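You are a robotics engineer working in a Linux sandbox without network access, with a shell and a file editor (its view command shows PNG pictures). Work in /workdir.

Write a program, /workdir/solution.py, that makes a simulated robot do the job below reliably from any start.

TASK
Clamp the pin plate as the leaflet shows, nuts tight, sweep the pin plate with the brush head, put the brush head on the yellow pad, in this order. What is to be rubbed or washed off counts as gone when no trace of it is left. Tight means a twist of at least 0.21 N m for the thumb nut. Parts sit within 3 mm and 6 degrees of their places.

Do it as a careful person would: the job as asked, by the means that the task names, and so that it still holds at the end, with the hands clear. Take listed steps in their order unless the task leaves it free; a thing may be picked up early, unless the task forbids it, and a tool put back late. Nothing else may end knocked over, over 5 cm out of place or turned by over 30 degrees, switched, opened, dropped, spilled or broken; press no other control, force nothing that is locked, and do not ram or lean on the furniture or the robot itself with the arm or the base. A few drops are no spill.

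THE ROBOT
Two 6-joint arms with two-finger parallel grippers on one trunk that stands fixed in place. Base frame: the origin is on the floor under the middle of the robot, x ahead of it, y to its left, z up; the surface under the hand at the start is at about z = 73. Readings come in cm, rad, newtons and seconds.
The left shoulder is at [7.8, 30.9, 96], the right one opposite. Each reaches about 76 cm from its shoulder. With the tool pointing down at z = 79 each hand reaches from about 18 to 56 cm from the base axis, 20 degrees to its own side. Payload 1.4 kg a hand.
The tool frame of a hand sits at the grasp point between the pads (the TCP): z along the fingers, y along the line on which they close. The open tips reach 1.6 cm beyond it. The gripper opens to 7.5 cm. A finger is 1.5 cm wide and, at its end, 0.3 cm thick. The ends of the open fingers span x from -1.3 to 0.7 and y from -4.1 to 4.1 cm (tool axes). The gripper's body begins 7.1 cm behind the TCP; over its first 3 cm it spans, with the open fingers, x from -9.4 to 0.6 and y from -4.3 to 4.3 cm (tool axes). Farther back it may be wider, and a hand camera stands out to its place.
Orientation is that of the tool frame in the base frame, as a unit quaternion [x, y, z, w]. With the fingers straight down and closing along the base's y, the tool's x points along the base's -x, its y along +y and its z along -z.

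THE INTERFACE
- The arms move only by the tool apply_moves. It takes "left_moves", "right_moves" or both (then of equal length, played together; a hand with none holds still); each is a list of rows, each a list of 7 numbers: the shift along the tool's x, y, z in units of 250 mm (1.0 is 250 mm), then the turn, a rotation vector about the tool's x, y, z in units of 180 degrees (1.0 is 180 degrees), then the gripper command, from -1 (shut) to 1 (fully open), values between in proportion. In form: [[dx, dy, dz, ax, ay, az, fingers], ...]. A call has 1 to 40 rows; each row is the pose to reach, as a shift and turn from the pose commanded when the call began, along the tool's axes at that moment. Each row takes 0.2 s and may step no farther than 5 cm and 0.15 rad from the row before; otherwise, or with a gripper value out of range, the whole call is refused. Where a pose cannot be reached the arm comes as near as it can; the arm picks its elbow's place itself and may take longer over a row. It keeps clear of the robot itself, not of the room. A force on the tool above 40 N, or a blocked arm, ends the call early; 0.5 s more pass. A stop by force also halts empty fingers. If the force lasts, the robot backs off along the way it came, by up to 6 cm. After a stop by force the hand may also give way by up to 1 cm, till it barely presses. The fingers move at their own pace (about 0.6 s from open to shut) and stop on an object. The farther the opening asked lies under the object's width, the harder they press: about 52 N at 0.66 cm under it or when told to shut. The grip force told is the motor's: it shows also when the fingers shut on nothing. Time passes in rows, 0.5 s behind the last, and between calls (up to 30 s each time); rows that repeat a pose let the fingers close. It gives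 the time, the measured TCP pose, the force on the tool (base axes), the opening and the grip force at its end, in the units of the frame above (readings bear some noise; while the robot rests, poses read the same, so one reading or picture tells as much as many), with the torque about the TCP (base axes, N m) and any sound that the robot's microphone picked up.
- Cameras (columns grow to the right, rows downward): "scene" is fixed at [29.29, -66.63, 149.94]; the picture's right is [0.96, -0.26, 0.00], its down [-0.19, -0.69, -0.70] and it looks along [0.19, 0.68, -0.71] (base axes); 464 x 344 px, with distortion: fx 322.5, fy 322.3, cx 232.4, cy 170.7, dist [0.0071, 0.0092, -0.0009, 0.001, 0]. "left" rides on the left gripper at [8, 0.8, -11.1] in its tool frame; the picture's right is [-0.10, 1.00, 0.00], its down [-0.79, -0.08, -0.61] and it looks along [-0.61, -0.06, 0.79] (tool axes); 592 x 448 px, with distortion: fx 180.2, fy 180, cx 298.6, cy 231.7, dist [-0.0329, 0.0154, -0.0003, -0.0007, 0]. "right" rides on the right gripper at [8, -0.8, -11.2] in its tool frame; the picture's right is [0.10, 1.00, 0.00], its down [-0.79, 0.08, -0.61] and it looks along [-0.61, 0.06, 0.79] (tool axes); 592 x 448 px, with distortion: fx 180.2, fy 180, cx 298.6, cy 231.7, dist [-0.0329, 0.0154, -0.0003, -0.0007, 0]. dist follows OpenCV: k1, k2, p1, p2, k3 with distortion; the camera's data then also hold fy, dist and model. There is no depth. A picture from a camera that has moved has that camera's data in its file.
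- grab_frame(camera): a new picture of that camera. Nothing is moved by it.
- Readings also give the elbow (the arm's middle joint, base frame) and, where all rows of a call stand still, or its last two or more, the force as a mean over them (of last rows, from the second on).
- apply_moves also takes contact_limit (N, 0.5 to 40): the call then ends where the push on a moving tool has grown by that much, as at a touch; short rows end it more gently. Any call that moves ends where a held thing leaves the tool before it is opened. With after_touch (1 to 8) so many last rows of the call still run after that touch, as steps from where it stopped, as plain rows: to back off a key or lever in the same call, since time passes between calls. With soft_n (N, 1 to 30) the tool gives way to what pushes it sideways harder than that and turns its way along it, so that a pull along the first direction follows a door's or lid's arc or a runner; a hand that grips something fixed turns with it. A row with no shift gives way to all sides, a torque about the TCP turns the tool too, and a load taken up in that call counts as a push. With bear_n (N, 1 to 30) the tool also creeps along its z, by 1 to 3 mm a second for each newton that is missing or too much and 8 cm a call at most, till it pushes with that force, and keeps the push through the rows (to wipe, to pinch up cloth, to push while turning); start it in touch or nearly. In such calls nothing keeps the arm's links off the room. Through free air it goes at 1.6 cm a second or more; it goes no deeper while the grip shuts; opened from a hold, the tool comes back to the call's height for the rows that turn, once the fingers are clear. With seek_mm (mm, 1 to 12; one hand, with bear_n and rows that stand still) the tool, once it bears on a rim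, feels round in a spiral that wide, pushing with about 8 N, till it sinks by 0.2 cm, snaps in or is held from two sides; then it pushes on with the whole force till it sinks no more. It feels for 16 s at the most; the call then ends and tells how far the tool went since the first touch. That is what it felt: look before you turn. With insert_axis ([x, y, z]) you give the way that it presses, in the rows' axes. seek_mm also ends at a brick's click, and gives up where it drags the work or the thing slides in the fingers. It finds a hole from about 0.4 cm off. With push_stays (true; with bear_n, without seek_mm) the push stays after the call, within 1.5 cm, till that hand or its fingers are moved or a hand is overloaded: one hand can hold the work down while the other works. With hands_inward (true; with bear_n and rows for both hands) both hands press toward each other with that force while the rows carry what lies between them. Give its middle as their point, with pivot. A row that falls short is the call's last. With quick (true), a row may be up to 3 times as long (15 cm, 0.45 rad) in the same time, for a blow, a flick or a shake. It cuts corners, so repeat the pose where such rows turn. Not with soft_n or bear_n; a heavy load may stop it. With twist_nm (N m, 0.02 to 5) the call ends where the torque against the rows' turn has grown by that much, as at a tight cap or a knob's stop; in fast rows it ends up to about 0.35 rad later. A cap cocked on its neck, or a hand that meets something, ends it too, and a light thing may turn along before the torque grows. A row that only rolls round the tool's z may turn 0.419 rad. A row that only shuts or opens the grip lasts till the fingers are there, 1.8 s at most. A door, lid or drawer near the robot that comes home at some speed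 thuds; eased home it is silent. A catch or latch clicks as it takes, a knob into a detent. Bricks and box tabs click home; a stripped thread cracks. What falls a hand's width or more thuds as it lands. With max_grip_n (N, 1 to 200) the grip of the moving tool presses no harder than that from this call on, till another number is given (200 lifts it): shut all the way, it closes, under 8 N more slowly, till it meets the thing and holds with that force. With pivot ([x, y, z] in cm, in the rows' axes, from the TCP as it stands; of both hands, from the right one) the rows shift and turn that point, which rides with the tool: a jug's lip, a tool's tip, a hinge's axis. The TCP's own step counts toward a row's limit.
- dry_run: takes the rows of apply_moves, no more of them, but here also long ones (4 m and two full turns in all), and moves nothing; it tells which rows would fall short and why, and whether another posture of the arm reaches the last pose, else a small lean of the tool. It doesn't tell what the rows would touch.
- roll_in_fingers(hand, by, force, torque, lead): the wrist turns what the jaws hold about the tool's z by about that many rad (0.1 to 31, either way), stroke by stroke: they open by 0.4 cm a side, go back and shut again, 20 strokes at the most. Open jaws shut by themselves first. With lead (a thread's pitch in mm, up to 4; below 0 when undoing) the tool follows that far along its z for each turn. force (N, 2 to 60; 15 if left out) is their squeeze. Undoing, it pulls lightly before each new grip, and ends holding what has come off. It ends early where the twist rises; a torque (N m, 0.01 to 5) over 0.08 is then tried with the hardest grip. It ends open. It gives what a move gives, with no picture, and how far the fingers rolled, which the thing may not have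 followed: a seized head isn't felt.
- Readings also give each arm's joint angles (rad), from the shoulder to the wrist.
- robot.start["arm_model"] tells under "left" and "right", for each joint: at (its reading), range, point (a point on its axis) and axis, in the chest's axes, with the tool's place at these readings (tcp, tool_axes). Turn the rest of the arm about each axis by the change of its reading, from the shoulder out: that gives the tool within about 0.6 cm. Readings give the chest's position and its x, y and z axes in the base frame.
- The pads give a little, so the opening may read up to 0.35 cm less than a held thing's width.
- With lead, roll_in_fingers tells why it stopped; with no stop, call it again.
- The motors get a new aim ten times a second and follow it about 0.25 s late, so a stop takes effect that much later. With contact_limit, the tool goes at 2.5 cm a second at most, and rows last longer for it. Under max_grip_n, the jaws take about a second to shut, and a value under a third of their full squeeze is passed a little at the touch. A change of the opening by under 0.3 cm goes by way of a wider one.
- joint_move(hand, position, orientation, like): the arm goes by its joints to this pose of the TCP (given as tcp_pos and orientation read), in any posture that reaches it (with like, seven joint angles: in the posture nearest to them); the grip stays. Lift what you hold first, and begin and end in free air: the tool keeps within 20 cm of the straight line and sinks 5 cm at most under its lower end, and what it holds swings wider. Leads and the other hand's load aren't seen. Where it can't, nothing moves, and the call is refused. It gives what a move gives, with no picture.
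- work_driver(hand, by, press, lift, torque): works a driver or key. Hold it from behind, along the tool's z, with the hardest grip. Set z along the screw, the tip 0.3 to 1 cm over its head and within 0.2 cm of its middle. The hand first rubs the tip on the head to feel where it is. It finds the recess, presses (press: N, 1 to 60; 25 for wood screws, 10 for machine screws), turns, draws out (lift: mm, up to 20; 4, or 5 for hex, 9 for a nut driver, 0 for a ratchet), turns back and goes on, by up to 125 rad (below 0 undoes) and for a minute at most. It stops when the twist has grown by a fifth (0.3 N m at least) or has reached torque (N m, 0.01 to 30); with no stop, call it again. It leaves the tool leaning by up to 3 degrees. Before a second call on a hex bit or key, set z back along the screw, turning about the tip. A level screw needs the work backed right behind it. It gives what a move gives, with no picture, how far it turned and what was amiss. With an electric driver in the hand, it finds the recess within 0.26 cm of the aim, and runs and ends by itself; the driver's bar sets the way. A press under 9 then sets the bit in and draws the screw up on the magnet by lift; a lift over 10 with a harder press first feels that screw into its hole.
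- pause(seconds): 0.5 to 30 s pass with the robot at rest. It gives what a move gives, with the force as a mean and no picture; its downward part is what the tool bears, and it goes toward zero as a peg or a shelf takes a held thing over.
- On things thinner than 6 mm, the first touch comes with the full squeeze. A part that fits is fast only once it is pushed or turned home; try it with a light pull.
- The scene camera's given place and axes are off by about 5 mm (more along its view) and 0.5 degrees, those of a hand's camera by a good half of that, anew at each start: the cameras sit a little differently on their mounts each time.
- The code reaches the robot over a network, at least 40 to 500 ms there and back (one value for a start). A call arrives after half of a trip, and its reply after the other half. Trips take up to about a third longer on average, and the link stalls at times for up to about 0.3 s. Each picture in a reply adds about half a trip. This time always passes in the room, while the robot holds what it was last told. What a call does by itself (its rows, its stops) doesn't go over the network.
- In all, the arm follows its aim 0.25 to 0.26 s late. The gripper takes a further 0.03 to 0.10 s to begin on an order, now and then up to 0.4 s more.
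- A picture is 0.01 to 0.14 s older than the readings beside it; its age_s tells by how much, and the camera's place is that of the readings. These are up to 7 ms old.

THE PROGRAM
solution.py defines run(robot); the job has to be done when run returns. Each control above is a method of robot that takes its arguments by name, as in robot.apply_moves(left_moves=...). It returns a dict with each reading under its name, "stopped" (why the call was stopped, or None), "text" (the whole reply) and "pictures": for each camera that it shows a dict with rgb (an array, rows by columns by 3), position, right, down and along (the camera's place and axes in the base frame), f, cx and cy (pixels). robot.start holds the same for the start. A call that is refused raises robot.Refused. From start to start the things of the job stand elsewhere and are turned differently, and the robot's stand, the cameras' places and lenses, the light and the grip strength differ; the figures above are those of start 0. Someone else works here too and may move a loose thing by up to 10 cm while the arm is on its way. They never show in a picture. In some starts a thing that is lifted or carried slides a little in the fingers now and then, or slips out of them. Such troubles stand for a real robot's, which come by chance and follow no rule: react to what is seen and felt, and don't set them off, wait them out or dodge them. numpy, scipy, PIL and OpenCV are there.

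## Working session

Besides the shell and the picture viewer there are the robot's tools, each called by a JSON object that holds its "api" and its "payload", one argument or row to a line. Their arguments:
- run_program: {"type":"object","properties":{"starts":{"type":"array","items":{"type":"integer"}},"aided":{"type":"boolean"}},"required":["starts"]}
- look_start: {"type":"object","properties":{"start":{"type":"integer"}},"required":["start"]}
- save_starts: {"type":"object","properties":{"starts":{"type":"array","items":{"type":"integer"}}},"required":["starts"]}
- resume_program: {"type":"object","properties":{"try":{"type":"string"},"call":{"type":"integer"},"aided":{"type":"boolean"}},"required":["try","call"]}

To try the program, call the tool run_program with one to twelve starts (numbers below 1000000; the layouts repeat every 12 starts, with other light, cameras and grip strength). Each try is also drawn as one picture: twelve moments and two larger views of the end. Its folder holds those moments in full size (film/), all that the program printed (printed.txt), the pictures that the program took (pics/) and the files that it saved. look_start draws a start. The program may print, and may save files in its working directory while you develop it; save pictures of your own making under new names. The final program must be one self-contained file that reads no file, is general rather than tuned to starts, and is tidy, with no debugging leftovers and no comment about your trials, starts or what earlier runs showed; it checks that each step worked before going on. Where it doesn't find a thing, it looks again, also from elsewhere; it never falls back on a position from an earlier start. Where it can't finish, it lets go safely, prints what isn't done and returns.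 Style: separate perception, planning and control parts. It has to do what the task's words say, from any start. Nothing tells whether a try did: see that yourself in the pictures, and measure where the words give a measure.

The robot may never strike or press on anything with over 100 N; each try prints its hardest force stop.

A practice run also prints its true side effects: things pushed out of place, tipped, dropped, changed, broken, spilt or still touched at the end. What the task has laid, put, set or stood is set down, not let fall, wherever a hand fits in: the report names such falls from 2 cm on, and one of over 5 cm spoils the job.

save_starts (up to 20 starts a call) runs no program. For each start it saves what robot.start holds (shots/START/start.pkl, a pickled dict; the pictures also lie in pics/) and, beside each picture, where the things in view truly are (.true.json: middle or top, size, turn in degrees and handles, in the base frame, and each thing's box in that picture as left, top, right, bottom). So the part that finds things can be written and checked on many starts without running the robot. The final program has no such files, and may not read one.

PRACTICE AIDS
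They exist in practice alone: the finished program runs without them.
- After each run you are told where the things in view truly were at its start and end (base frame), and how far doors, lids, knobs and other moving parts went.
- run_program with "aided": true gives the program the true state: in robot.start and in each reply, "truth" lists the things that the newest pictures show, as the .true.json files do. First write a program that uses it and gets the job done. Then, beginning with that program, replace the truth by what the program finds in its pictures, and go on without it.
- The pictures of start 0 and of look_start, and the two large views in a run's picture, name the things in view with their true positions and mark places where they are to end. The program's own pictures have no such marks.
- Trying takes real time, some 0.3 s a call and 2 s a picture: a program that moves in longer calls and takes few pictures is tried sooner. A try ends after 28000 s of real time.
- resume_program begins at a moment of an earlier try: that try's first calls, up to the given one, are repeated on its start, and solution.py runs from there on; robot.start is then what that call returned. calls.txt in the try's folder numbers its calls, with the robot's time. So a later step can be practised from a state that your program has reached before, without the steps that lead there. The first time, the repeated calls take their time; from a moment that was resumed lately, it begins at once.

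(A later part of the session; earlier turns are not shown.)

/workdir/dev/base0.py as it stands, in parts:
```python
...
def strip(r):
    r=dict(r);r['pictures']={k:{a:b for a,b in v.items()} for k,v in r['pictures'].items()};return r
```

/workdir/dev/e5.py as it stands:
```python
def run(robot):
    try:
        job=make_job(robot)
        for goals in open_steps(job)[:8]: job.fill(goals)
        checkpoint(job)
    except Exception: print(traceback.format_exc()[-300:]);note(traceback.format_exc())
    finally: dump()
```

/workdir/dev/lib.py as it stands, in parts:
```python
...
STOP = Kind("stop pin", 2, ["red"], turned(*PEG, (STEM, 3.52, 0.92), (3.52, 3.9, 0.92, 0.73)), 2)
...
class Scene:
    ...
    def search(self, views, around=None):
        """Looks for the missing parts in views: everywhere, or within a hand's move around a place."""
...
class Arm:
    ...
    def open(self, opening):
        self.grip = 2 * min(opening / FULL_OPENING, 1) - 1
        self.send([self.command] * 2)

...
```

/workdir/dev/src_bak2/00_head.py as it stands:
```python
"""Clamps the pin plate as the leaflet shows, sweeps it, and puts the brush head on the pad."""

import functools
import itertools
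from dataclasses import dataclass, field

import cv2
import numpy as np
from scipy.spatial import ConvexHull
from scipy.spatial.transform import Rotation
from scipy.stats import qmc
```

```bash
cd /workdir/dev; cat > sm.py <<'E'
"""compact summary of notes.txt: one line per action"""
import sys,glob,re
for pat in sys.argv[1:]:
  for d in sorted(glob.glob(f'/workdir/runs/{pat}*')):
    print('#',d.split('/')[-1]);cur='';last=None
    def flush():
        global last
        key=re.sub(r'^\s*\d+ p\d+ ','',cur)
        if cur and key!=last: print(cur)
        last=key
    for l in open(d+'/notes.txt'):
        l=re.sub(r' +',' ',l.strip());m=re.match(r'(\d+) (p-?\d+) (.*)',l)
        if not m: continue
        c,p,t=m.groups()
        if t.startswith('=='):
            flush();g=re.match(r'== t=\d+ real=\d+ \w+ (\w+) (\w)\w+ [\d.]+ (\[.*?\]) lean ?(\d+).*-> (\[.*?\]) lean ?(\d+).*?(STOP)?$',t)
            cur=f'{c} {p} '+(f"{g[1]} {g[2]} ({','.join(str(round(float(x))) for x in g[3][1:-1].split()[:2])}) {g[4]}>{g[6]}{' STOP' if g[7] else ''}" if g else re.sub(r'== t=\d+ real=\d+ ','',t)[:90])
        elif t.startswith('in hand'):
            g=re.match(r'in hand (\d) .*mm (\[.*?\]) deg (\[.*?\]) at .* tilt (\d+)(?: \| err mm \[(.*?)\] true tilt (\d+))?',t)
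            n=lambda s:sum(float(x)**2 for x in s.strip('[]').split())**.5
            cur+=f" |{'1v ' if g[1]=='1' else ''}d{n(g[2]):.0f}/{n(g[3]):.0f}"+(f" e{n(' '.join(g[5].split()[:2])):.1f} t{g[4]}/{g[6]}" if g[5] else '')
        elif t.startswith(('lowered','rocked')): cur+=f" {t[0].upper()}{t.split()[2]}"
        elif t.startswith('sits'): g=re.search(r'rating (\S+) agreement (\S+)',t);cur+=f' ok{g[1]},{g[2]}'
        elif t.startswith(('SETBACK','stopped','sound','!')): cur+=' !'+t.replace('SETBACK ','')[:70]
        elif t.startswith('low share'): cur+=f' ls{t.split()[2]}' if float(t.split()[2])<.42 else ''
    flush()
E
python sm.py 018
```

```text
# 018_start16
30 p15 button l (4,41) 5>5 |d1/1 L-0.04 ok0.54,0.76
48 p21 button l (11,14) 15>15 |d2/0 L-0.06 ok0.47,0.75
68 p27 pin l (13,9) 25>25 |d1/2 L-0.02 ok0.49,0.63
87 p33 pin l (18,16) 30>30 |d1/1 L-0.02 ok0.47,0.65
105 p39 pin l (-6,41) 10>10 |d1/1 L-0.02 ok0.80,0.61
123 p45 pin l (12,-2) 30>30 |d1/1 L-0.01 ok0.49,0.57
143 p51 post r (1,-29) 0>0 |d1/4 L-0.06 ok0.53,0.69
164 p57 post r (18,-29) 40>40 !something has moved
# 018_start21
30 p15 button l (7,38) 5>5 |d4/1 L0.33 R0.15 ok0.50,0.53
51 p21 button l (18,9) 30>30 |d4/0 L1.09 |d1/0 L-0.04 ok0.51,0.54
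76 p29 pin l (3,37) 0>0 |d1/2 L0.02 ok0.52,0.53
96 p35 pin l (12,16) 15>15 |d0/2 L-0.02 ok0.49,0.55
115 p41 pin l (-3,41) 10>10 |d1/0 L-0.03 ok0.80,0.62
133 p47 pin l (14,32) 20>20 ls0.38 ls0.2 |d0/1 L0.03 ok0.53,0.64
152 p53 post r (13,-7) 30>30 |d1/1 L0.02 ok0.69,0.86
172 p59 post l (19,5) 40>40 |d7/0 L0.02 ok0.54,0.68
193 p65 sleeve r (11,-12) 20>20 |d1/0 L-0.01 ok0.46,0.68
215 p71 sleeve r (18,-21) 30>30 |d1/3 L0.00 ok0.42,0.63
236 p77 plate r (9,-27) 20>20 |d1/1 L-0.07 ok0.26,0.55
257 p83 clamp r (-4,-35) 0>0 |d1/1 L0.06 ok0.58,0.76
277 p89 clamp r (-4,-22) 0>0 STOP |d1/1 L0.07
295 p95 clamp l (-13,3) 5>5 |d2/1 L0.02 ok0.67,0.65
314 p101 washer r (-10,-26) 5>5 |d1/1 L1.76 |d0/4 L-0.19 ok0.55,0.41
338 p109 washer r (-10,-21) 17>35 !stopped: stopped in row 9 (right hand): the held thing left the tool;  !the thick washer slipped out of the fingers
354 p114 NO PLAN !no way to take a thick washer was found
# 018_start4
30 p15 button l (4,41) 5>5 |d1/9 L0.01 ok0.51,0.43
48 p21 button l (11,14) 15>15 |d1/3 L0.11 ok0.46,0.51
71 p27 pin l (13,9) 25>25 |d1/1 L-0.00 ok0.51,0.55
91 p33 pin l (18,16) 30>30 |d0/2 L0.09 ok0.44,0.42
110 p39 pin l (-6,41) 10>10 |d0/1 L0.76 R-0.07 ok0.81,0.55
131 p45 pin l (12,-2) 30>30 |d1/1 L0.06 ok0.56,0.53
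150 p51 post r (1,-29) 0>0 |d1/5 L0.00 ok0.53,0.58
170 p57 post r (18,-29) 40>40 !something has moved
# 018_start9
30 p15 button l (7,38) 5>5 |d1/1 L0.15 ok0.50,0.57
50 p21 button l (18,9) 35>35 |d1/2 L0.09 ok0.49,0.62
69 p27 pin l (3,37) 0>0 |d1/1 L0.08 ok0.48,0.53
90 p33 pin l (12,16) 15>15 |d1/3 L0.19 ok0.44,0.36
108 p39 pin l (-3,41) 10>10 |d1/0 L0.09 ok0.79,0.60
126 p45 pin l (14,32) 20>20 ls0.38 |d1/0 L0.02 ok0.51,0.60
144 p51 post r (13,-7) 30>30 |d3/0 L0.04 ok0.70,0.50
164 p57 post l (19,5) 40>40 |d0/0 L0.05 ok0.60,0.78
185 p63 sleeve r (18,-21) 30>25 |d1/4 L6.50 |d1/2 L6.45 |d0/2 L3.72 R0.03 ok0.41,0.57
226 p73 sleeve r (11,-12) 30>30 !something has moved
235 p77 sleeve r (11,-12) 35>35 !something has moved
243 p81 sleeve r (11,-12) 30>30 !the buffer sleeve is not between the fingers
255 p86 sleeve r (11,-12) 35>35 !something has moved
279 p98 sleeve r (11,-12) 30>30 !something has moved
287 p102 sleeve r (11,-12) 35>35 !something has moved
303 p110 sleeve r (11,-12) 30>30 !the buffer sleeve is not between the fingers
327 p120 sleeve r (11,-12) 35>35 !something has moved
351 p132 sleeve r (11,-12) 30>30 !something has moved
```

```bash
cd /workdir/dev; wc -l src/*.py dbg.py e5.py vis.py sm.py; cat mk.sh; ls ../runs | tail -20
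```

```text
    13 src/00_head.py
   103 src/10_geometry.py
    96 src/20_bench.py
    27 src/25_hand.py
    83 src/27_parts.py
    49 src/28_relief.py
    62 src/30_kinematics.py
   318 src/40_view.py
    77 src/42_outline.py
    96 src/44_colour.py
   232 src/46_detect.py
   133 src/50_scene.py
   150 src/55_grips.py
   260 src/60_plan.py
    57 src/62_watch.py
   177 src/70_arm.py
   260 src/80_job.py
    74 dbg.py
     7 e5.py
    26 vis.py
    26 sm.py
  2326 total
#!/bin/bash
# usage: mk.sh [experiment.py [run call]]  -> builds dev/lib.py and solution.py
cd /workdir/dev
cat src/[0-9]*.py | grep -v '#D$' > lib.py
if [ -n "$1" ]; then cat src/[0-9]*.py dbg.py "$1" > ../solution.py; fi
if [ -n "$2" ]; then python - "$2" "$3" >> ../solution.py <<'PY'
import sys,pickle,glob,zlib,base64
S=pickle.load(open(glob.glob(f'/workdir/runs/{sys.argv[1]}*')[0]+'/log.pkl','rb'))['states']
st=[s for s in S if s['calls']==int(sys.argv[2])]
if not st: sys.exit('states: '+str([(s['calls'],s['kind']) for s in S]))
print('\nSTATE=%r'%base64.b64encode(zlib.compress(pickle.dumps(st[-1]))).decode())
PY
fi
011_start31
011_start32
011_start33
011_start34
011_start35
012_start9
013_start0
013_start4
013_start9
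014_start4
014_start9
015_start9
016_start4
016_start9
017_start4
017_start9
018_start16
018_start21
018_start4
018_start9
```

```bash
cd /workdir/dev; cat src/00_head.py src/10_geometry.py src/20_bench.py src/25_hand.py src/27_parts.py
```

```text
"""Clamps the pin plate as the leaflet shows, sweeps it, and puts the brush head on the pad."""

import copy
import functools
import itertools
from dataclasses import dataclass, field

import cv2
import numpy as np
from scipy.spatial import ConvexHull
from scipy.spatial.transform import Rotation
from scipy.stats import qmc

# --------------------------------------------------------------------------------------
# Geometry. Lengths are in cm, angles in rad, poses are 4 x 4 matrices (or stacks of them).
# --------------------------------------------------------------------------------------

UP = np.array([0.0, 0.0, 1.0])


def first(entry):
    return entry[0]


def unit(vector):
    vector = np.asarray(vector, float)
    return vector / (np.linalg.norm(vector, axis=-1, keepdims=True) + 1e-12)


def length(vector):
    return np.linalg.norm(vector, axis=-1)


def shift(x=0.0, y=0.0, z=0.0):
    x, y, z = np.broadcast_arrays(x, y, z)
    pose = np.tile(np.eye(4), x.shape + (1, 1))
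    pose[..., :3, 3] = np.stack([x, y, z], -1)
    return pose


def turn(axis, angle):
    """A turn about the axis "x", "y" or "z"."""
    angle = np.asarray(angle, float)
    i, j = {"x": (1, 2), "y": (2, 0), "z": (0, 1)}[axis]
    pose = np.tile(np.eye(4), angle.shape + (1, 1))
    pose[..., i, i] = pose[..., j, j] = np.cos(angle)
    pose[..., j, i] = np.sin(angle)
    pose[..., i, j] = -np.sin(angle)
    return pose


def make_pose(position, rotation):
    pose = np.eye(4)
    pose[:3, :3], pose[:3, 3] = rotation, position
    return pose


def rotation_of(vector):
    return cv2.Rodrigues(np.array(vector, float))[0]


def vector_of(rotation):
    return Rotation.from_matrix(rotation[..., :3, :3]).as_rotvec()


def vector_between(start, end):
    """The rotation vector that turns one direction into another."""
    axis = np.cross(unit(start), unit(end))
    return unit(axis) * np.arctan2(length(axis), unit(start) @ unit(end))


def inverse(pose):
    return np.linalg.inv(pose)


def place(pose, points):
    """Points of the pose's own frame, in the outer frame."""
    return np.asarray(points, float) @ np.swapaxes(pose[..., :3, :3], -1, -2) + (
        pose[..., None, :3, 3] if np.ndim(points) > 1 else pose[..., :3, 3])


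def nudged(pose, step):
    """The pose shifted by step[:3] and turned about its own origin by step[3:], in outer axes."""
    return make_pose(pose[:3, 3] + step[:3], rotation_of(step[3:]) @ pose[:3, :3])


def step_between(start, end):
    return np.r_[end[:3, 3] - start[:3, 3], vector_of(end[:3, :3] @ start[:3, :3].T)]


def straight_path(start, end, stride, swing):
    """Poses after start up to end, at most stride (cm) and swing (rad) apart."""
    step = step_between(start, end)
    count = int(np.ceil(max(length(step[:3]) / stride, length(step[3:]) / swing, 1e-9)))
    return [nudged(start, step * (k + 1) / count) for k in range(count)]


def tool_turn(heading, lean):
    """The tool with level jaws, its fingers leaning from straight down toward the heading."""
    return turn("z", heading) @ turn("y", np.pi - np.asarray(lean, float))


def wrapped(angle):
    return (angle + np.pi) % (2 * np.pi) - np.pi


def ring(radius, z, count=24):
    angle = np.arange(count) * 2 * np.pi / count
    return np.c_[radius * np.cos(angle), radius * np.sin(angle), np.full(count, float(z))]


def corners(*ranges):
    """Every combination of one value from each range."""
    return np.array(list(itertools.product(*ranges)), float)


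# --------------------------------------------------------------------------------------
# What the workplace looks like. The bench frame has its origin on the table under the
# middle of the fixture base, x away from the robot and y along the base.
# --------------------------------------------------------------------------------------

COLOURS = {
    "mat": (62, 98, 108), "wood": (160, 128, 88), "steel": (140, 143, 142), "shade": (70, 78, 78),
    "white": (200, 202, 190), "pad": (200, 170, 30), "sheet": (48, 100, 68), "hole": (50, 50, 50),
    "ring": (190, 160, 70), "floor": (100, 98, 105), "tray": (70, 70, 72),
}
TABLE_HEIGHT = 73.0
MAT_TOP, BASE_TOP, RACK_TOP = 0.8, 3.8, 2.1
BUTTON_HOLES = [(1.5, 5.8), (-1.5, -5.8)]
PIN_HOLES = [(-1.5, 5.8), (1.5, -5.8)]
STOP_HOLES = [(3.9, 2.8), (3.9, -2.8)]
HEEL_HOLES = [(0.0, 13.4), (0.0, -13.4)]
STUDS = [(0.0, 10.2), (0.0, -10.2)]
STUD_RADIUS, STUD_TOP = 0.4, 10.2
LEAFLET_WIDTH, TRAY_TOP = 42.0, 3.0
WASHER_STANDS, STAND_RADIUS, STAND_TOP = [(-9.9, -21.0), (-9.9, -26.5)], 0.65, 1.6


@dataclass
class Patch:
    """A level rectangle (half: its two half sizes) or disc (half: its radius) of one colour."""
    colour: str
    around: str
    centre: tuple
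    half: object
    top: float
    block: bool = False

    def covers(self, xy):
        offset = np.asarray(xy)[..., :2] - self.centre
        return length(offset) < self.half if np.isscalar(self.half) else (np.abs(offset) < self.half).all(-1)

    def rim(self):
        """Points on the rim and its outward normals there."""
        if np.isscalar(self.half):
            outward = ring(1.0, 0.0, 12)
            return (*self.centre, self.top) + self.half * outward, outward
        points, normals = [], []
        for axis, sign in itertools.product((0, 1), (-1, 1)):
            count = int(np.clip(2 * self.half[1 - axis] / 0.9, 0, 60))
            side = np.zeros((count, 3))
            side[:, axis] = sign * self.half[axis]
            side[:, 1 - axis] = np.linspace(-1, 1, count + 2)[1:-1] * self.half[1 - axis]
            points.append(side + (*self.centre, self.top))
            normals.append(np.tile(sign * np.eye(3)[axis], (count, 1)))
        return np.vstack(points), np.vstack(normals)


TABLE = Patch("wood", "floor", (17.6, 0.0), (40.0, 70.0), 0.0)
SHEET = Patch("sheet", "wood", (9.45, -12.5), (10.0, 19.95), 0.0)
MAT = Patch("mat", "wood", (-2.53, 0.0), (15.97, 42.02), MAT_TOP - 0.1)
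PAD = Patch("pad", "mat", (9.0, 34.5), (3.85, 5.1), MAT_TOP)
BASE = Patch("steel", "mat", (0.0, 0.0), (8.0, 15.2), BASE_TOP, True)
RACKS = [Patch("white", "mat", (-2.5, 29.0), (4.3, 7.3), RACK_TOP, True),
         Patch("white", "mat", (1.7, -23.5), (1.6, 4.1), RACK_TOP, True)]
RACK_HOLES = [(-2.5 + x, 29.0 + y) for x in (-3, 3) for y in (-6, 0, 6)]
POST_RACK_HOLES = [(1.7, -21.0), (1.7, -26.0)]
PATCHES = [
    TABLE, SHEET, MAT, PAD, Patch("white", "mat", (-17.3, 0.0), (0.75, 5.55), MAT_TOP), BASE, *RACKS,
    *[Patch("hole", "steel", (x, 0.0), (0.2, 14.5), BASE_TOP) for x in (-6, -3, 3, 6)],
    *[Patch("ring", "steel", xy, 0.93, BASE_TOP) for xy in PIN_HOLES],
    *[Patch("hole", "steel", xy, 0.34, BASE_TOP) for xy in BUTTON_HOLES + STOP_HOLES],
    *[Patch("hole", "steel", xy, 0.45, BASE_TOP) for xy in HEEL_HOLES],
    *[Patch("hole", "white", xy, 0.38, RACK_TOP) for xy in RACK_HOLES],
    *[Patch("hole", "white", xy, 0.46, RACK_TOP) for xy in POST_RACK_HOLES],
]
BLOCKS = [patch for patch in PATCHES if patch.block]


def patch_at(xy):
    """Index of the uppermost patch at each place."""
    index = np.zeros(np.shape(xy)[:-1], int)
    for k, patch in enumerate(PATCHES):
        index[patch.covers(xy)] = k
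    return index


def bench_edges():
    """Edge points, outward normals, the colours inside and outside, and which edges top a wall."""
    rows = []
    for k, patch in enumerate(PATCHES):
        points, normals = patch.rim()
        keep = (patch_at(points - 0.1 * normals) == k) & ((patch is not TABLE) | (normals[:, 0] < 0))
        beyond = patch_at(points + 0.1 * normals)
        for point, normal, other in zip(points[keep], normals[keep], beyond[keep]):
            around = PATCHES[other].colour if PATCHES[other] is SHEET else patch.around
            rows.append((point, normal, COLOURS[patch.colour], COLOURS[around], patch.block))
    return [np.array(column) for column in zip(*rows)]


BENCH_EDGES = bench_edges()

# The hand, as convex pieces in the tool frame. A finger is given by its cross sections,
# each as z, the range in x, and the range in y counted from its pad.
FULL_OPENING = 7.5
FINGERTIP = 1.6
CAMERA_MOUNT = {
    "left": make_pose((8.0, 0.8, -11.11), rotation_of(np.radians((-28.45, -31.40, 91.77)))),
    "right": make_pose((8.0, -0.8, -11.11), rotation_of(np.radians((-30.53, -27.76, 81.10)))),
}
FINGER_OUTLINE = [(1.57, (-0.59, 0.59), (0, 0.29)), (-0.41, (-2.17, 0.35), (0, 0.76)),
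                  (-5.13, (-6.97, 0.75), (0.43, 2.24))]
FINGER_SOLID = [(FINGERTIP, (-0.65, 0.7), (0, 0.32)), (-0.4, (-2.2, 0.7), (0, 0.75)),
                (-7.1, (-9.2, 0.8), (0, 2.8))]
HAND_BODY = [corners((-9.4, 0.8), (-5.0, 5.0), (-10.1, -7.1)),
             corners((-7.5, -1.3), (-3.1, 3.1), (-21.0, -10.1)),
             corners((-1.3, 9.0), (-1.6, 1.6), (-14.0, -11.6)),
             place(shift(8.0, 0.0, -11.1) @ turn("y", -0.66), corners((-2.2, 2.2), (-3.1, 3.1), (-2.8, 0.2)))]


def finger_pieces(opening, sections=FINGER_SOLID):
    levels = [corners(xs, np.add(ys, opening / 2), [z]) for z, xs, ys in sections]
    return [np.vstack(pair) * (1, sign, 1) for sign in (-1, 1) for pair in zip(levels, levels[1:])]


def hand_pieces(opening):
    return finger_pieces(opening) + HAND_BODY


def cone(low, high, lower, upper=None):
    return np.vstack([ring(lower, low), ring(upper or lower, high)])


def turned(*segments):
    """Convex pieces of a round part from (low, high, radius[, upper radius]), centred on its length."""
    return [cone(*segment) - UP * segments[-1][1] / 2 for segment in segments]


def slab(long, wide, thick):
    return [corners((-long / 2, long / 2), (-wide / 2, wide / 2), (-thick / 2, thick / 2))]


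@dataclass(eq=False)
class Kind:
    """A sort of part. Its frame lies in its middle, with z up as it is fitted and x along a slab.

    tints gives each piece its colour, handle numbers the piece by which it is held, and
    reversible is true where it may be fitted upside down.
    """
    name: str
    count: int
    tints: list
    pieces: list
    handle: int = 0
    round: bool = True
    reversible: bool = False
    mass: float = 0.03

    def __post_init__(self):
        self.tints = self.tints * (len(self.pieces) // len(self.tints))
        self.vertices = np.vstack(self.pieces)
        self.half = self.vertices.max(0)
        self.width = np.ptp(self.pieces[self.handle][:, 1])
        self.radius = length(self.vertices).max()
        self.rim = np.vstack([(piece[:, None] + piece)[np.triu_indices(8)] / 2 if len(piece) == 8 else piece[::2]
                              for piece in self.pieces] + [self.half * UP, -self.half * UP])
        self.planes = [ConvexHull(piece).equations for piece in self.pieces]
        cloud = (qmc.Halton(3, scramble=False).random(6000) * 2 - 1) * self.half
        self.filling = {tint: cloud[self.contains(cloud, tint)][:100] for tint in self.tints}

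    def contains(self, points, tint=None):
        """Which points lie inside the part, or inside its pieces of one tint."""
        return np.any([(points @ planes[:, :3].T + planes[:, 3]).max(1) < 0
                       for planes, own in zip(self.planes, self.tints) if tint in (None, own)], 0)

    def solid(self, pose):
        return [place(pose, piece) for piece in self.pieces]


STEM = 1.25
PEG = ((0, 0.25, 0.2, 0.37), (0.25, STEM, 0.37))
BUTTON = Kind("rest button", 2, ["black"], turned(*PEG, (STEM, 2.4, 0.68)), 2)
PIN = Kind("locating pin", 2, ["brass"], turned(*PEG, (STEM, 2.4, 0.68), (2.4, 3.07, 0.38), (3.07, 3.6, 0.38, 0.15)), 2)
STOP = Kind("stop pin", 2, ["red"], turned(*PEG, (STEM, 3.52, 0.92), (3.52, 3.9, 0.92, 0.73)), 2)
POST = Kind("heel post", 2, ["black"], turned((0, 0.27, 0.31, 0.48), (0.27, STEM, 0.48), (STEM, 4.2, 1.07),
                                              (4.2, 4.7, 0.39), (4.7, 5.0, 0.39, 0.21)), 2)
SLEEVE = Kind("buffer sleeve", 2, ["green"], turned((0, 2.6, 0.88)), reversible=True)
PLATE = Kind("pin plate", 1, ["slate"], slab(16.0, 5.6, 1.8), round=False, mass=0.4)
STRAP = Kind("strap clamp", 2, ["blue"], slab(7.8, 2.3, 1.2), round=False, reversible=True)
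WASHER = Kind("thick washer", 2, ["bright"], turned((0, 0.5, 1.12)), reversible=True)
NUT = Kind("thumb nut", 2, ["brass"], turned((0, 0.9, 0.92), (0.9, 1.6, 1.43)), 1)
BRUSH = Kind("brush head", 1, ["grey", "grey", "collar", "orange", "orange"],
             [corners((-3.1, 3.1), (-1.42, 1.42), (-4.5, 0.0)), cone(0.7, 4.5, 1.35), cone(0.0, 0.7, 1.45),
              corners((-3.5, -3.1), (-1.8, 1.8), (-3.78, 0.25)), corners((3.1, 3.5), (-1.8, 1.8), (-3.78, 0.25))],
             1, round=False, mass=0.1)
KINDS = [BRUSH, PLATE, STRAP, STOP, SLEEVE, POST, NUT, PIN, BUTTON, WASHER]
SOCKETS = {POST: POST_RACK_HOLES + HEEL_HOLES, **dict.fromkeys((BUTTON, PIN, STOP), RACK_HOLES + BUTTON_HOLES + PIN_HOLES + STOP_HOLES)}
PLATE_TOP = BASE_TOP + 2.95
STRAP_STUD_HOLE, STRAP_HEEL_HOLE = (-0.6, 0.0), (2.6, 0.0)


@dataclass(eq=False)
class Part:
    kind: Kind
    pose: np.ndarray
    fitted: bool = False

    @property
    def solid(self):
        return self.kind.solid(self.pose)
```

```bash
cd /workdir/dev; cat src/28_relief.py src/30_kinematics.py src/40_view.py
```

```text
class Relief:
    """The height of the topmost surface at each place of the bench."""

    CELL = 0.125
    LOW, HIGH = np.array([-32.0, -70.0]), np.array([48.0, 70.0])
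    PLACES = np.stack(np.meshgrid(np.arange(LOW[0], HIGH[0], CELL), np.arange(LOW[1], HIGH[1], CELL), indexing="ij"), -1)

    def __init__(self, heights):
        self.heights, self.wider = heights.astype(np.float32), {}

    @classmethod
    def cells(cls, points):
        index = np.rint((points[..., :2] - cls.LOW) / cls.CELL).astype(int)
        return tuple(np.clip(index[..., k], 0, cls.PLACES.shape[k] - 1) for k in (0, 1))

    def at(self, points):
        return self.heights[self.cells(np.asarray(points))]

    def covered_with(self, pieces):
        relief = Relief(self.heights)
        for piece in pieces:
            window = tuple(slice(cells.min(), cells.max() + 1) for cells in self.cells(piece))
            planes = ConvexHull(piece).equations
            rise = np.where(np.abs(planes[:, 2]) < 1e-6, 1e-6, planes[:, 2])
            limits = -(self.PLACES[window] @ planes[:, :2].T + planes[:, 3]) / rise
            top, bottom = limits[..., rise > 0].min(-1), limits[..., rise < 0].max(-1)
            relief.heights[window] = np.maximum(relief.heights[window], np.where(top > bottom, top, -np.inf))
        return relief

    def widened(self, margin):
        if margin not in self.wider:
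            width = 2 * int(round(margin / self.CELL)) + 1
            disc = cv2.getStructuringElement(cv2.MORPH_ELLIPSE, (width, width))
            self.wider[margin] = Relief(cv2.dilate(self.heights, disc))
        return self.wider[margin]

    def gap(self, poses, points):
        """How high above the relief the points of a body stay, at each of its poses."""
        placed = place(poses, points)
        return (placed[..., 2] - self.at(placed)).min(-1)


PATCH_MAP = patch_at(Relief.PLACES)
FLOOR = Relief(np.array([MAT_TOP if patch is MAT else patch.top for patch in PATCHES])[PATCH_MAP]).covered_with(
    [cone(0, STAND_TOP, STAND_RADIUS) + (*xy, 0) for xy in WASHER_STANDS])
NOTHING = Relief(np.full(PATCH_MAP.shape, -20.0))
STUD_SOLIDS = [cone(BASE_TOP, STUD_TOP, STUD_RADIUS) + (*xy, 0) for xy in STUDS]


# --------------------------------------------------------------------------------------
# The arm's geometry: both arms in one convention, in the robot's base frame.
# --------------------------------------------------------------------------------------

SIDES = ("left", "right")
ARM_FOOT = {"left": (6.0, 30.0, 96.0), "right": (6.0, -30.0, 96.0)}
ARM_LINKS = [("z", (0, 0, 0)), ("y", (2.0, 0, 0)), ("y", (0, 0, 26.4)), ("y", (-6.0, 0, 24.5)),
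             ("x", (0, 0, 7.4)), ("z", (0, 0, 0))]
WRIST_TO_TCP = np.array([4.4, 0.0, 16.63])
JOINT_LOW = np.array([-1.6, -1.53, 0.42, -1.53, -1.53, -2.05])
JOINT_HIGH = np.array([1.6, 2.05, 3.05, 1.53, 1.53, 2.05])


def joint_frames(side, joints):
    """The frames of the six joints, followed by that of the tool."""
    frames = [shift(*ARM_FOOT[side])]
    for k, (axis, offset) in enumerate(ARM_LINKS):
        frames.append(frames[-1] @ shift(*offset) @ turn(axis, joints[..., k]))
    return frames[1:] + [frames[-1] @ shift(*WRIST_TO_TCP)]


def joints_for(side, tool):
    """Joint angles for tool poses. The arm is stretched toward a pose that lies too far."""
    wrist = tool[..., :3, 3] - tool[..., :3, :3] @ WRIST_TO_TCP - ARM_FOOT[side]
    heading = np.arctan2(wrist[..., 1], wrist[..., 0])
    local = turn("z", -heading) @ tool
    pitch = np.arctan2(local[..., 0, 2], local[..., 2, 2]) % (2 * np.pi)
    yaw = -np.arcsin(np.clip(local[..., 1, 2], -1, 1))
    roll = np.arctan2(local[..., 1, 0], local[..., 1, 1])
    (out, _, _), (_, _, upper), (back, _, ahead), (_, _, short) = (link[1] for link in ARM_LINKS[1:5])
    fore = np.hypot(back, ahead)
    u = length(wrist[..., :2]) - out - short * np.sin(pitch)
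    v = wrist[..., 2] - short * np.cos(pitch)
    cosine = (u * u + v * v - upper ** 2 - fore ** 2) / (2 * upper * fore)
    bend = np.arccos(np.clip(cosine, -1, 1))
    shoulder = np.arctan2(u, v) - np.arctan2(fore * np.sin(bend), upper + fore * np.cos(bend))
    elbow = bend + np.arctan2(-back, ahead)
    return np.stack([heading, shoulder, elbow, pitch - shoulder - elbow, yaw, roll], -1)


def slack_of(joints):
    """By how much (rad) joint angles stay inside their ranges."""
    return np.minimum(joints - JOINT_LOW, JOINT_HIGH - joints).min(-1)


def joint_axes(frames):
    """Directions of the joints' axes and points on them."""
    axes = [frame[..., :3, "xyz".index(link[0])] for frame, link in zip(frames, ARM_LINKS)]
    return np.stack(axes, -2), np.stack([frame[..., :3, 3] for frame in frames[:6]], -2)


def gravity_torques(frames, load):
    """Torques (N m) that the arm's weight and a load (kg) at the TCP put on the joints."""
    axes, points = joint_axes(frames)
    _, shoulder, elbow, wrist, hand, _ = np.moveaxis(points, -2, 0)
    masses = [(1.3, (shoulder + elbow) / 2, 2), (1.2, (elbow + wrist) / 2, 3), (0.4, hand, 4),
              (0.9, place(frames[6], (-4.4, 0, -10)), 6), (load, frames[6][..., :3, 3], 6)]
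    sideways = np.cross(axes, UP)
    return sum(0.0981 * mass * ((centre[..., None, :] - points) * sideways).sum(-1) * (np.arange(6) < carriers)
               for mass, centre, carriers in masses)


# --------------------------------------------------------------------------------------
# Perception: pictures, edges, and where the camera is on the bench.
# --------------------------------------------------------------------------------------

EDGE_NOISE = 0.5


class View:
    """One picture, with its lens and the camera's pose."""

    def __init__(self, picture, pose=None):
        self.image = cv2.GaussianBlur(np.asarray(picture["rgb"], np.float32), (0, 0), 0.5)
        self.size = np.array(self.image.shape[1::-1])
        self.focal = np.array([picture["f"], picture.get("fy", picture["f"])])
        self.centre = np.array([picture["cx"], picture["cy"]])
        self.lens = picture.get("dist", (0.0,) * 5)
        axes = np.array([picture["right"], picture["down"], picture["along"]], float).T
        self.pose = make_pose(picture["position"], axes) if pose is None else pose
        self.covered = np.zeros(self.image.shape[:2], np.uint8)
        self.backdrop = []

    @property
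    def eye(self):
        return self.pose[:3, 3]

    def colours(self):
        return Colours(self)

    def project(self, points):
        """Pixels of points; those behind the camera land far outside the picture."""
        local = (points - self.eye) @ self.pose[:3, :3]
        flat = local[..., :2] / np.maximum(local[..., 2:], 0.05)
        flat /= np.maximum(length(flat)[..., None] / 6, 1)
        x, y = flat[..., 0], flat[..., 1]
        k1, k2, p1, p2, _ = self.lens
        r2 = np.minimum(x * x + y * y, 6.0)
        gain = 1 + k1 * r2 + k2 * r2 * r2
        bent = [x * gain + 2 * p1 * x * y + p2 * (r2 + 2 * x * x),
                y * gain + 2 * p2 * x * y + p1 * (r2 + 2 * y * y)]
        return np.stack(bent, -1) * self.focal + self.centre

    def sample(self, image, pixels, mode=cv2.INTER_LINEAR):
        flat = np.asarray(pixels, np.float32).reshape(-1, 2)
        padded = np.zeros(((len(flat) // 1024 + 1) * 1024, 2), np.float32)
        padded[:len(flat)] = flat
        values = cv2.remap(image, padded.reshape(-1, 1024, 2), None, mode, borderMode=cv2.BORDER_REPLICATE)
        return values.reshape(len(padded), -1)[:len(flat)].reshape(np.shape(pixels)[:-1] + image.shape[2:])

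    def mask(self, pieces, margin):
        """The pixels that convex pieces cover, widened by a margin."""
        mask = np.zeros(self.image.shape[:2], np.uint8)
        for piece in pieces:
            if ((piece - self.eye) @ self.pose[:3, 2]).max() > 0.5:
                hull = cv2.convexHull(self.project(piece).astype(np.float32))
                cv2.fillConvexPoly(mask, np.round(hull * 8).astype(np.int32), 1, shift=3)
        return cv2.dilate(mask, np.ones((2 * margin + 1,) * 2, np.uint8))

    def shows(self, points, covered):
        """Which points lie in the picture, outside a mask, and not behind the base or a rack."""
        pixels = self.project(points)
        seen = ((pixels > 2) & (pixels < self.size - 3)).all(-1)
        seen &= self.sample(covered, pixels, cv2.INTER_NEAREST) == 0
        toward = self.eye - points + 1e-9
        for block in BLOCKS:
            low = (np.r_[np.subtract(block.centre, block.half) + 0.05, 0] - points) / toward
            high = (np.r_[np.add(block.centre, block.half) - 0.05, block.top - 0.05] - points) / toward
            enter, leave = np.minimum(low, high).max(-1), np.maximum(low, high).min(-1)
            seen &= (enter > leave) | (leave < 0) | (enter > 1)
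        return seen

    def gradients(self, points, normals):
        """How far each point's pixel moves along its normal for each cm that the point moves."""
        moved = self.project(points[:, None] + 0.001 * np.eye(3)) - self.project(points)[:, None]
        return (moved * normals[:, None]).sum(-1) / 0.001


@dataclass
class Edges:
    """Model points, each matched with an edge in a view."""
    view: View
    points: np.ndarray
    normals: np.ndarray
    pixels: np.ndarray
    sought: int

    def misses(self, points):
        return ((self.pixels - self.view.project(points)) * self.normals).sum(1)

    def equations(self, points, origin, width):
        """Robust normal equations for a step (shift, turn about origin) of the points."""
        misses = self.misses(points)
        slopes = self.view.gradients(points, self.normals)
        slopes = np.c_[slopes, np.cross(points - origin, slopes)]
        weights = 1 / (1 + (misses / width) ** 2) ** 2 / max(EDGE_NOISE, width / 2) ** 2
        return slopes.T @ (slopes * weights[:, None]), slopes.T @ (weights * misses)


def find_edges(view, image, points, normals, mix, reach, least):
    """Looks along each normal for the steepest fall of image * mix, which is 1 across a full edge."""
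    pixels = view.project(points)
    steps = np.arange(-reach - 1, reach + 1.1, 0.5)
    across = normals[:, ::-1] * (1, -1)
    grid = (pixels[:, None, None] + steps[:, None, None] * normals[:, None, None]
            + np.array([-0.8, 0.0, 0.8])[:, None] * across[:, None, None])
    values = view.sample(image, grid, cv2.INTER_CUBIC).reshape(grid.shape[:3] + (mix.shape[1],))
    profile = (values.mean(2) * mix[:, None]).sum(2)
    fall, steps = profile[:, :-2] - profile[:, 2:], steps[1:-1]
    best = np.argmax(fall[:, 1:-1] * np.exp(-0.5 * (steps[1:-1] / reach) ** 2), 1) + 1
    before, peak, after = (fall[np.arange(len(fall)), best + k] for k in (-1, 0, 1))
    offset = steps[best] + 0.25 * np.clip((before - after) / np.minimum(before - 2 * peak + after, -1e-6), -1, 1)
    found = (peak > least) & (peak >= before) & (peak >= after)
    return Edges(view, points[found], normals[found], (pixels + offset[:, None] * normals)[found], len(points))


def colour_mix(inside, outside):
    """Channel weights that tell two colours apart, relying more on hue than on brightness."""
    level = (inside + outside) / 2 + 10.0
    contrast = (inside - outside) / level
    mix = contrast - 0.7 * contrast.mean(-1, keepdims=True)
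    return mix / level / ((mix * contrast).sum(-1, keepdims=True) + 1e-3)


def image_normals(view, points, tangents):
    along = unit(view.project(points + 0.01 * tangents) - view.project(points))
    return along[:, ::-1] * (-1, 1)


def match_bench(view, covered, reach):
    points, outward, inside, outside, walled = BENCH_EDGES
    wall_seen = walled & (((view.eye - points) * outward).sum(1) > 0)
    outside = np.where(wall_seen[:, None], COLOURS["shade"], outside)
    use = view.shows(points, covered)
    if reach > 4:
        use &= inside.sum(1) != sum(COLOURS["hole"])
    normals = image_normals(view, points[use], np.cross(UP, outward[use]))
    return find_edges(view, view.image, points[use], normals, colour_mix(inside[use], outside[use]), reach, 0.08)


def track_bench(view, covered, expected, spread, reaches):
    """Moves the view's pose till the bench's edges fit. Returns the share that fit and their information."""
    prior = np.linalg.inv(spread)
    for reach in reaches:
        edges = match_bench(view, covered, reach)
        for width in 0.6 * reach / np.array([1.0, 1.5, 2.0]):
            information, pull = edges.equations(edges.points, view.eye, max(width, 0.5))
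            step = np.linalg.solve(information + prior, prior @ step_between(view.pose, expected) - pull)
            view.pose = nudged(view.pose, step)
    fitting = (np.abs(edges.misses(edges.points)) < 1).sum()
    return fitting / max(edges.sought, 100), information


def locate_bench(views):
    """The bench frame in the robot's frame, from the blue and yellow hues of views placed in the latter."""
    def hue(colour):
        return np.clip(np.log((colour[..., 2] + 8.0) / (colour[..., 0] + 8.0)), -0.9, 0.7).astype(np.float32)

    def grid(xs, ys):
        return np.stack(np.meshgrid(np.arange(*xs, 0.5), np.arange(*ys, 0.5), indexing="ij"), -1)

    cells = grid((10, 90), (-80, 80))
    cells = np.dstack([cells, np.full(cells.shape[:2], TABLE_HEIGHT + MAT_TOP)])
    hues = np.array([hue(np.array(COLOURS[patch.colour])) for patch in PATCHES])
    best = (-np.inf, None)
    overheads = []
    for view in views:
        pixels = view.project(cells)
        seen = ((pixels > 0) & (pixels < view.size - 1)).all(-1) & (view.sample(view.covered, pixels) == 0)
        seen_hue = hue(view.sample(view.image, pixels))
        overheads.append((seen_hue - np.mean(seen_hue[seen])) * seen)
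    overhead = np.sum(overheads, 0).astype(np.float32)
    for yaw in np.radians(np.arange(-30, 31, 2)):
        model = hues[patch_at(grid((-22, 22), (-48, 48)) @ turn("z", yaw)[:2, :2])]
        _, score, _, (column, row) = cv2.minMaxLoc(cv2.matchTemplate(overhead, model, cv2.TM_CCOEFF_NORMED))
        if score > best[0]:
            best = (score, shift(*(cells[row, column, :2] + (22, 48)), TABLE_HEIGHT) @ turn("z", yaw))
    return best[1]


class ArmModel:
    """A Kalman filter for where an arm truly is on the bench, given what its motors read.

    It holds the base's place, the joints' zero errors, their sag under load, what is left over
    near the last posture seen, and the camera's place on its mount.
    """

    BASE, ZERO, SAG, NEAR, MOUNT = (slice(6 * k, 6 * k + 6) for k in range(5))
    NEAR_SPREAD = np.radians([0.06, 0.06, 0.08, 0.12, 0.15, 0.15])

    def __init__(self, side, bench):
        self.side, self.base, self.load = side, inverse(bench), 0.0
        self.anchor, self.calibrations = np.zeros(6), 0
        self.state = np.zeros(30)
        self.state[self.SAG] = np.radians([0, 0.04, 0.15, 0.6, 1.7, 0])
        self.spread = np.diag(np.r_[1.5, 1.5, 0.7, 0.015, 0.015, 0.03, [0.03] * 6,
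                                    np.radians([0.01, 0.1, 0.2, 0.5, 0.8, 0.01]), self.NEAR_SPREAD,
                                    [0.16] * 3, [0.005] * 3] ** 2)
        along = np.r_[CAMERA_MOUNT[side][:3, 2], 0, 0, 0]
        self.spread[self.MOUNT, self.MOUNT] += 0.35 ** 2 * np.outer(along, along)

    def nearness(self, joints):
        return np.exp(-0.5 * np.sum((joints - self.anchor) ** 2, -1, keepdims=True) / 0.45 ** 2)

    def torques(self, joints):
        return gravity_torques(joint_frames(self.side, joints), self.load)

    def joint_errors(self, joints):
        return (self.state[self.ZERO] + self.state[self.SAG] * self.torques(joints)
                + self.state[self.NEAR] * self.nearness(joints))

    def placed_base(self):
        foot = shift(*ARM_FOOT[self.side])
        return nudged(self.base @ foot, self.state[self.BASE]) @ inverse(foot)

    def shoulder(self):
        return place(self.placed_base(), ARM_FOOT[self.side])

    def mount(self):
        return nudged(CAMERA_MOUNT[self.side], self.state[self.MOUNT])

    def frames(self, joints):
        """The true joint and tool frames on the bench when the motors read these angles."""
        base = self.placed_base()
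        return [base @ frame for frame in joint_frames(self.side, joints + self.joint_errors(joints))]

    def tool(self, reading):
        return self.frames(joints_for(self.side, reading))[6]

    def joints_at(self, tool, rounds=3):
        """What the motors read when the tool truly has a pose on the bench."""
        true = joints_for(self.side, inverse(self.placed_base()) @ tool)
        joints = true - self.joint_errors(self.anchor)
        for _ in range(rounds):
            joints = true - self.joint_errors(joints)
        return joints

    def reading_for(self, tool):
        return joint_frames(self.side, self.joints_at(tool))[6]

    def expect(self, reading):
        """The camera's pose at a reading, its covariance, and its slopes by the state."""
        joints = joints_for(self.side, reading)
        kept = np.ones(30)
        kept[self.NEAR] = self.nearness(joints)
        self.anchor, self.state = joints, self.state * kept
        self.spread *= np.outer(kept, kept)
        self.spread[self.NEAR, self.NEAR] += np.diag((1.1 - kept[self.NEAR] ** 2) * self.NEAR_SPREAD ** 2)
        frames, torques = self.frames(joints), self.torques(joints)
        camera = frames[6] @ self.mount()
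        axes, points = joint_axes(frames)
        by_joint = np.r_[np.cross(axes, camera[:3, 3] - points).T, axes.T]
        by_base = np.eye(6)
        by_base[:3, 3:] = np.cross(np.eye(3), camera[:3, 3] - points[0]).T
        slopes = np.c_[by_base, by_joint, by_joint * torques, by_joint, np.kron(np.eye(2), frames[6][:3, :3])]
        return camera, slopes @ self.spread @ slopes.T, slopes

    def learn(self, slopes, step, information):
        """Takes in a fitted step of a quantity with these slopes, and the information behind the fit."""
        spread = slopes @ self.spread @ slopes.T
        gain = self.spread @ slopes.T
        self.state = self.state + gain @ np.linalg.solve(spread, step)
        self.spread = self.spread - gain @ information @ np.linalg.solve(np.eye(6) + spread @ information, gain.T)
        self.spread = (self.spread + self.spread.T) / 2

    def calibrate(self, view, opening):
        """Learns where the camera sits on its mount from the outline of the empty fingers."""
        expected = view.pose = self.mount()
        prior = np.linalg.inv(self.spread[self.MOUNT, self.MOUNT])
        light = np.log(view.image.sum(2) + 20)
        for reach in (12, 4, 3, 2, 1.5, 1.5):
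            points, normals = silhouette(view, finger_pieces(opening, FINGER_OUTLINE), 2.0)
            points, normals = points[points[:, 2] > -4.5], normals[points[:, 2] > -4.5]
            pixels = view.project(points)
            if reach > 4:
                shifts = np.array(list(itertools.product(range(-reach, reach + 1), repeat=2)))
                rise = (view.sample(light, pixels + shifts[:, None] + 1.5 * normals)
                        - view.sample(light, pixels + shifts[:, None] - 1.5 * normals))
                best = shifts[np.clip(rise, -0.5, 0.5).mean(1).argmax()]
                view.pose = view.pose @ shift(*(-best * length(view.eye) / view.focal))
                continue
            inside = np.median(view.sample(view.image, pixels - 4 * normals), 0).sum()
            outside = view.sample(view.image, pixels + (reach + 1) * normals).sum(1)
            clear = outside > 1.6 * inside
            mix = np.ones(3) / (inside - outside[clear, None])
            edges = find_edges(view, view.image, points[clear], normals[clear], mix, reach, 0.12)
            for _ in range(2):
                information, pull = edges.equations(edges.points, view.eye, 0.4 * reach)
                pull = prior @ step_between(view.pose, expected) - pull
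                view.pose = nudged(view.pose, np.linalg.solve(information + prior, pull))
        if (np.abs(edges.misses(edges.points)) < 0.6).sum() > 0.5 * len(points):
            self.learn(np.eye(30)[self.MOUNT], step_between(expected, view.pose), information)
            self.calibrations += 1

    def register(self, view, reading, clutter):
        """Gives the view its true pose and learns from it. Tells whether the bench was recognised."""
        expected, spread, slopes = self.expect(reading)
        view.pose = expected
        covered = view.covered | view.mask(clutter, 2)
        doubt = 2.5 * view.focal[0] * np.sqrt(np.trace(spread[:3, :3]) / 20 ** 2 + np.trace(spread[3:, 3:]))
        tries = [(np.zeros(6), min(doubt, 20))] + [(np.zeros(6), 20)]
        tries += [(np.r_[0, 0, 0, 0.06 * sign * axis], 14) for axis in np.eye(3) for sign in (-1, 1)]
        best = (0.0, expected, None)
        for start, reach in tries:
            view.pose = nudged(expected, start)
            reaches = [r for r in (20, 14, 9, 6) if r <= reach] + [4, 2.5, 1.5]
            share, information = track_bench(view, covered, expected, spread, reaches)
            best = max(best, (share, view.pose, information), key=lambda entry: entry[0])
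            if best[0] > 0.6:
                break
        view.share = best[0]
        if best[0] < 0.4:
            view.pose = expected
            return False
        view.pose = best[1]
        self.learn(slopes, step_between(expected, view.pose), best[2])
        return True
```

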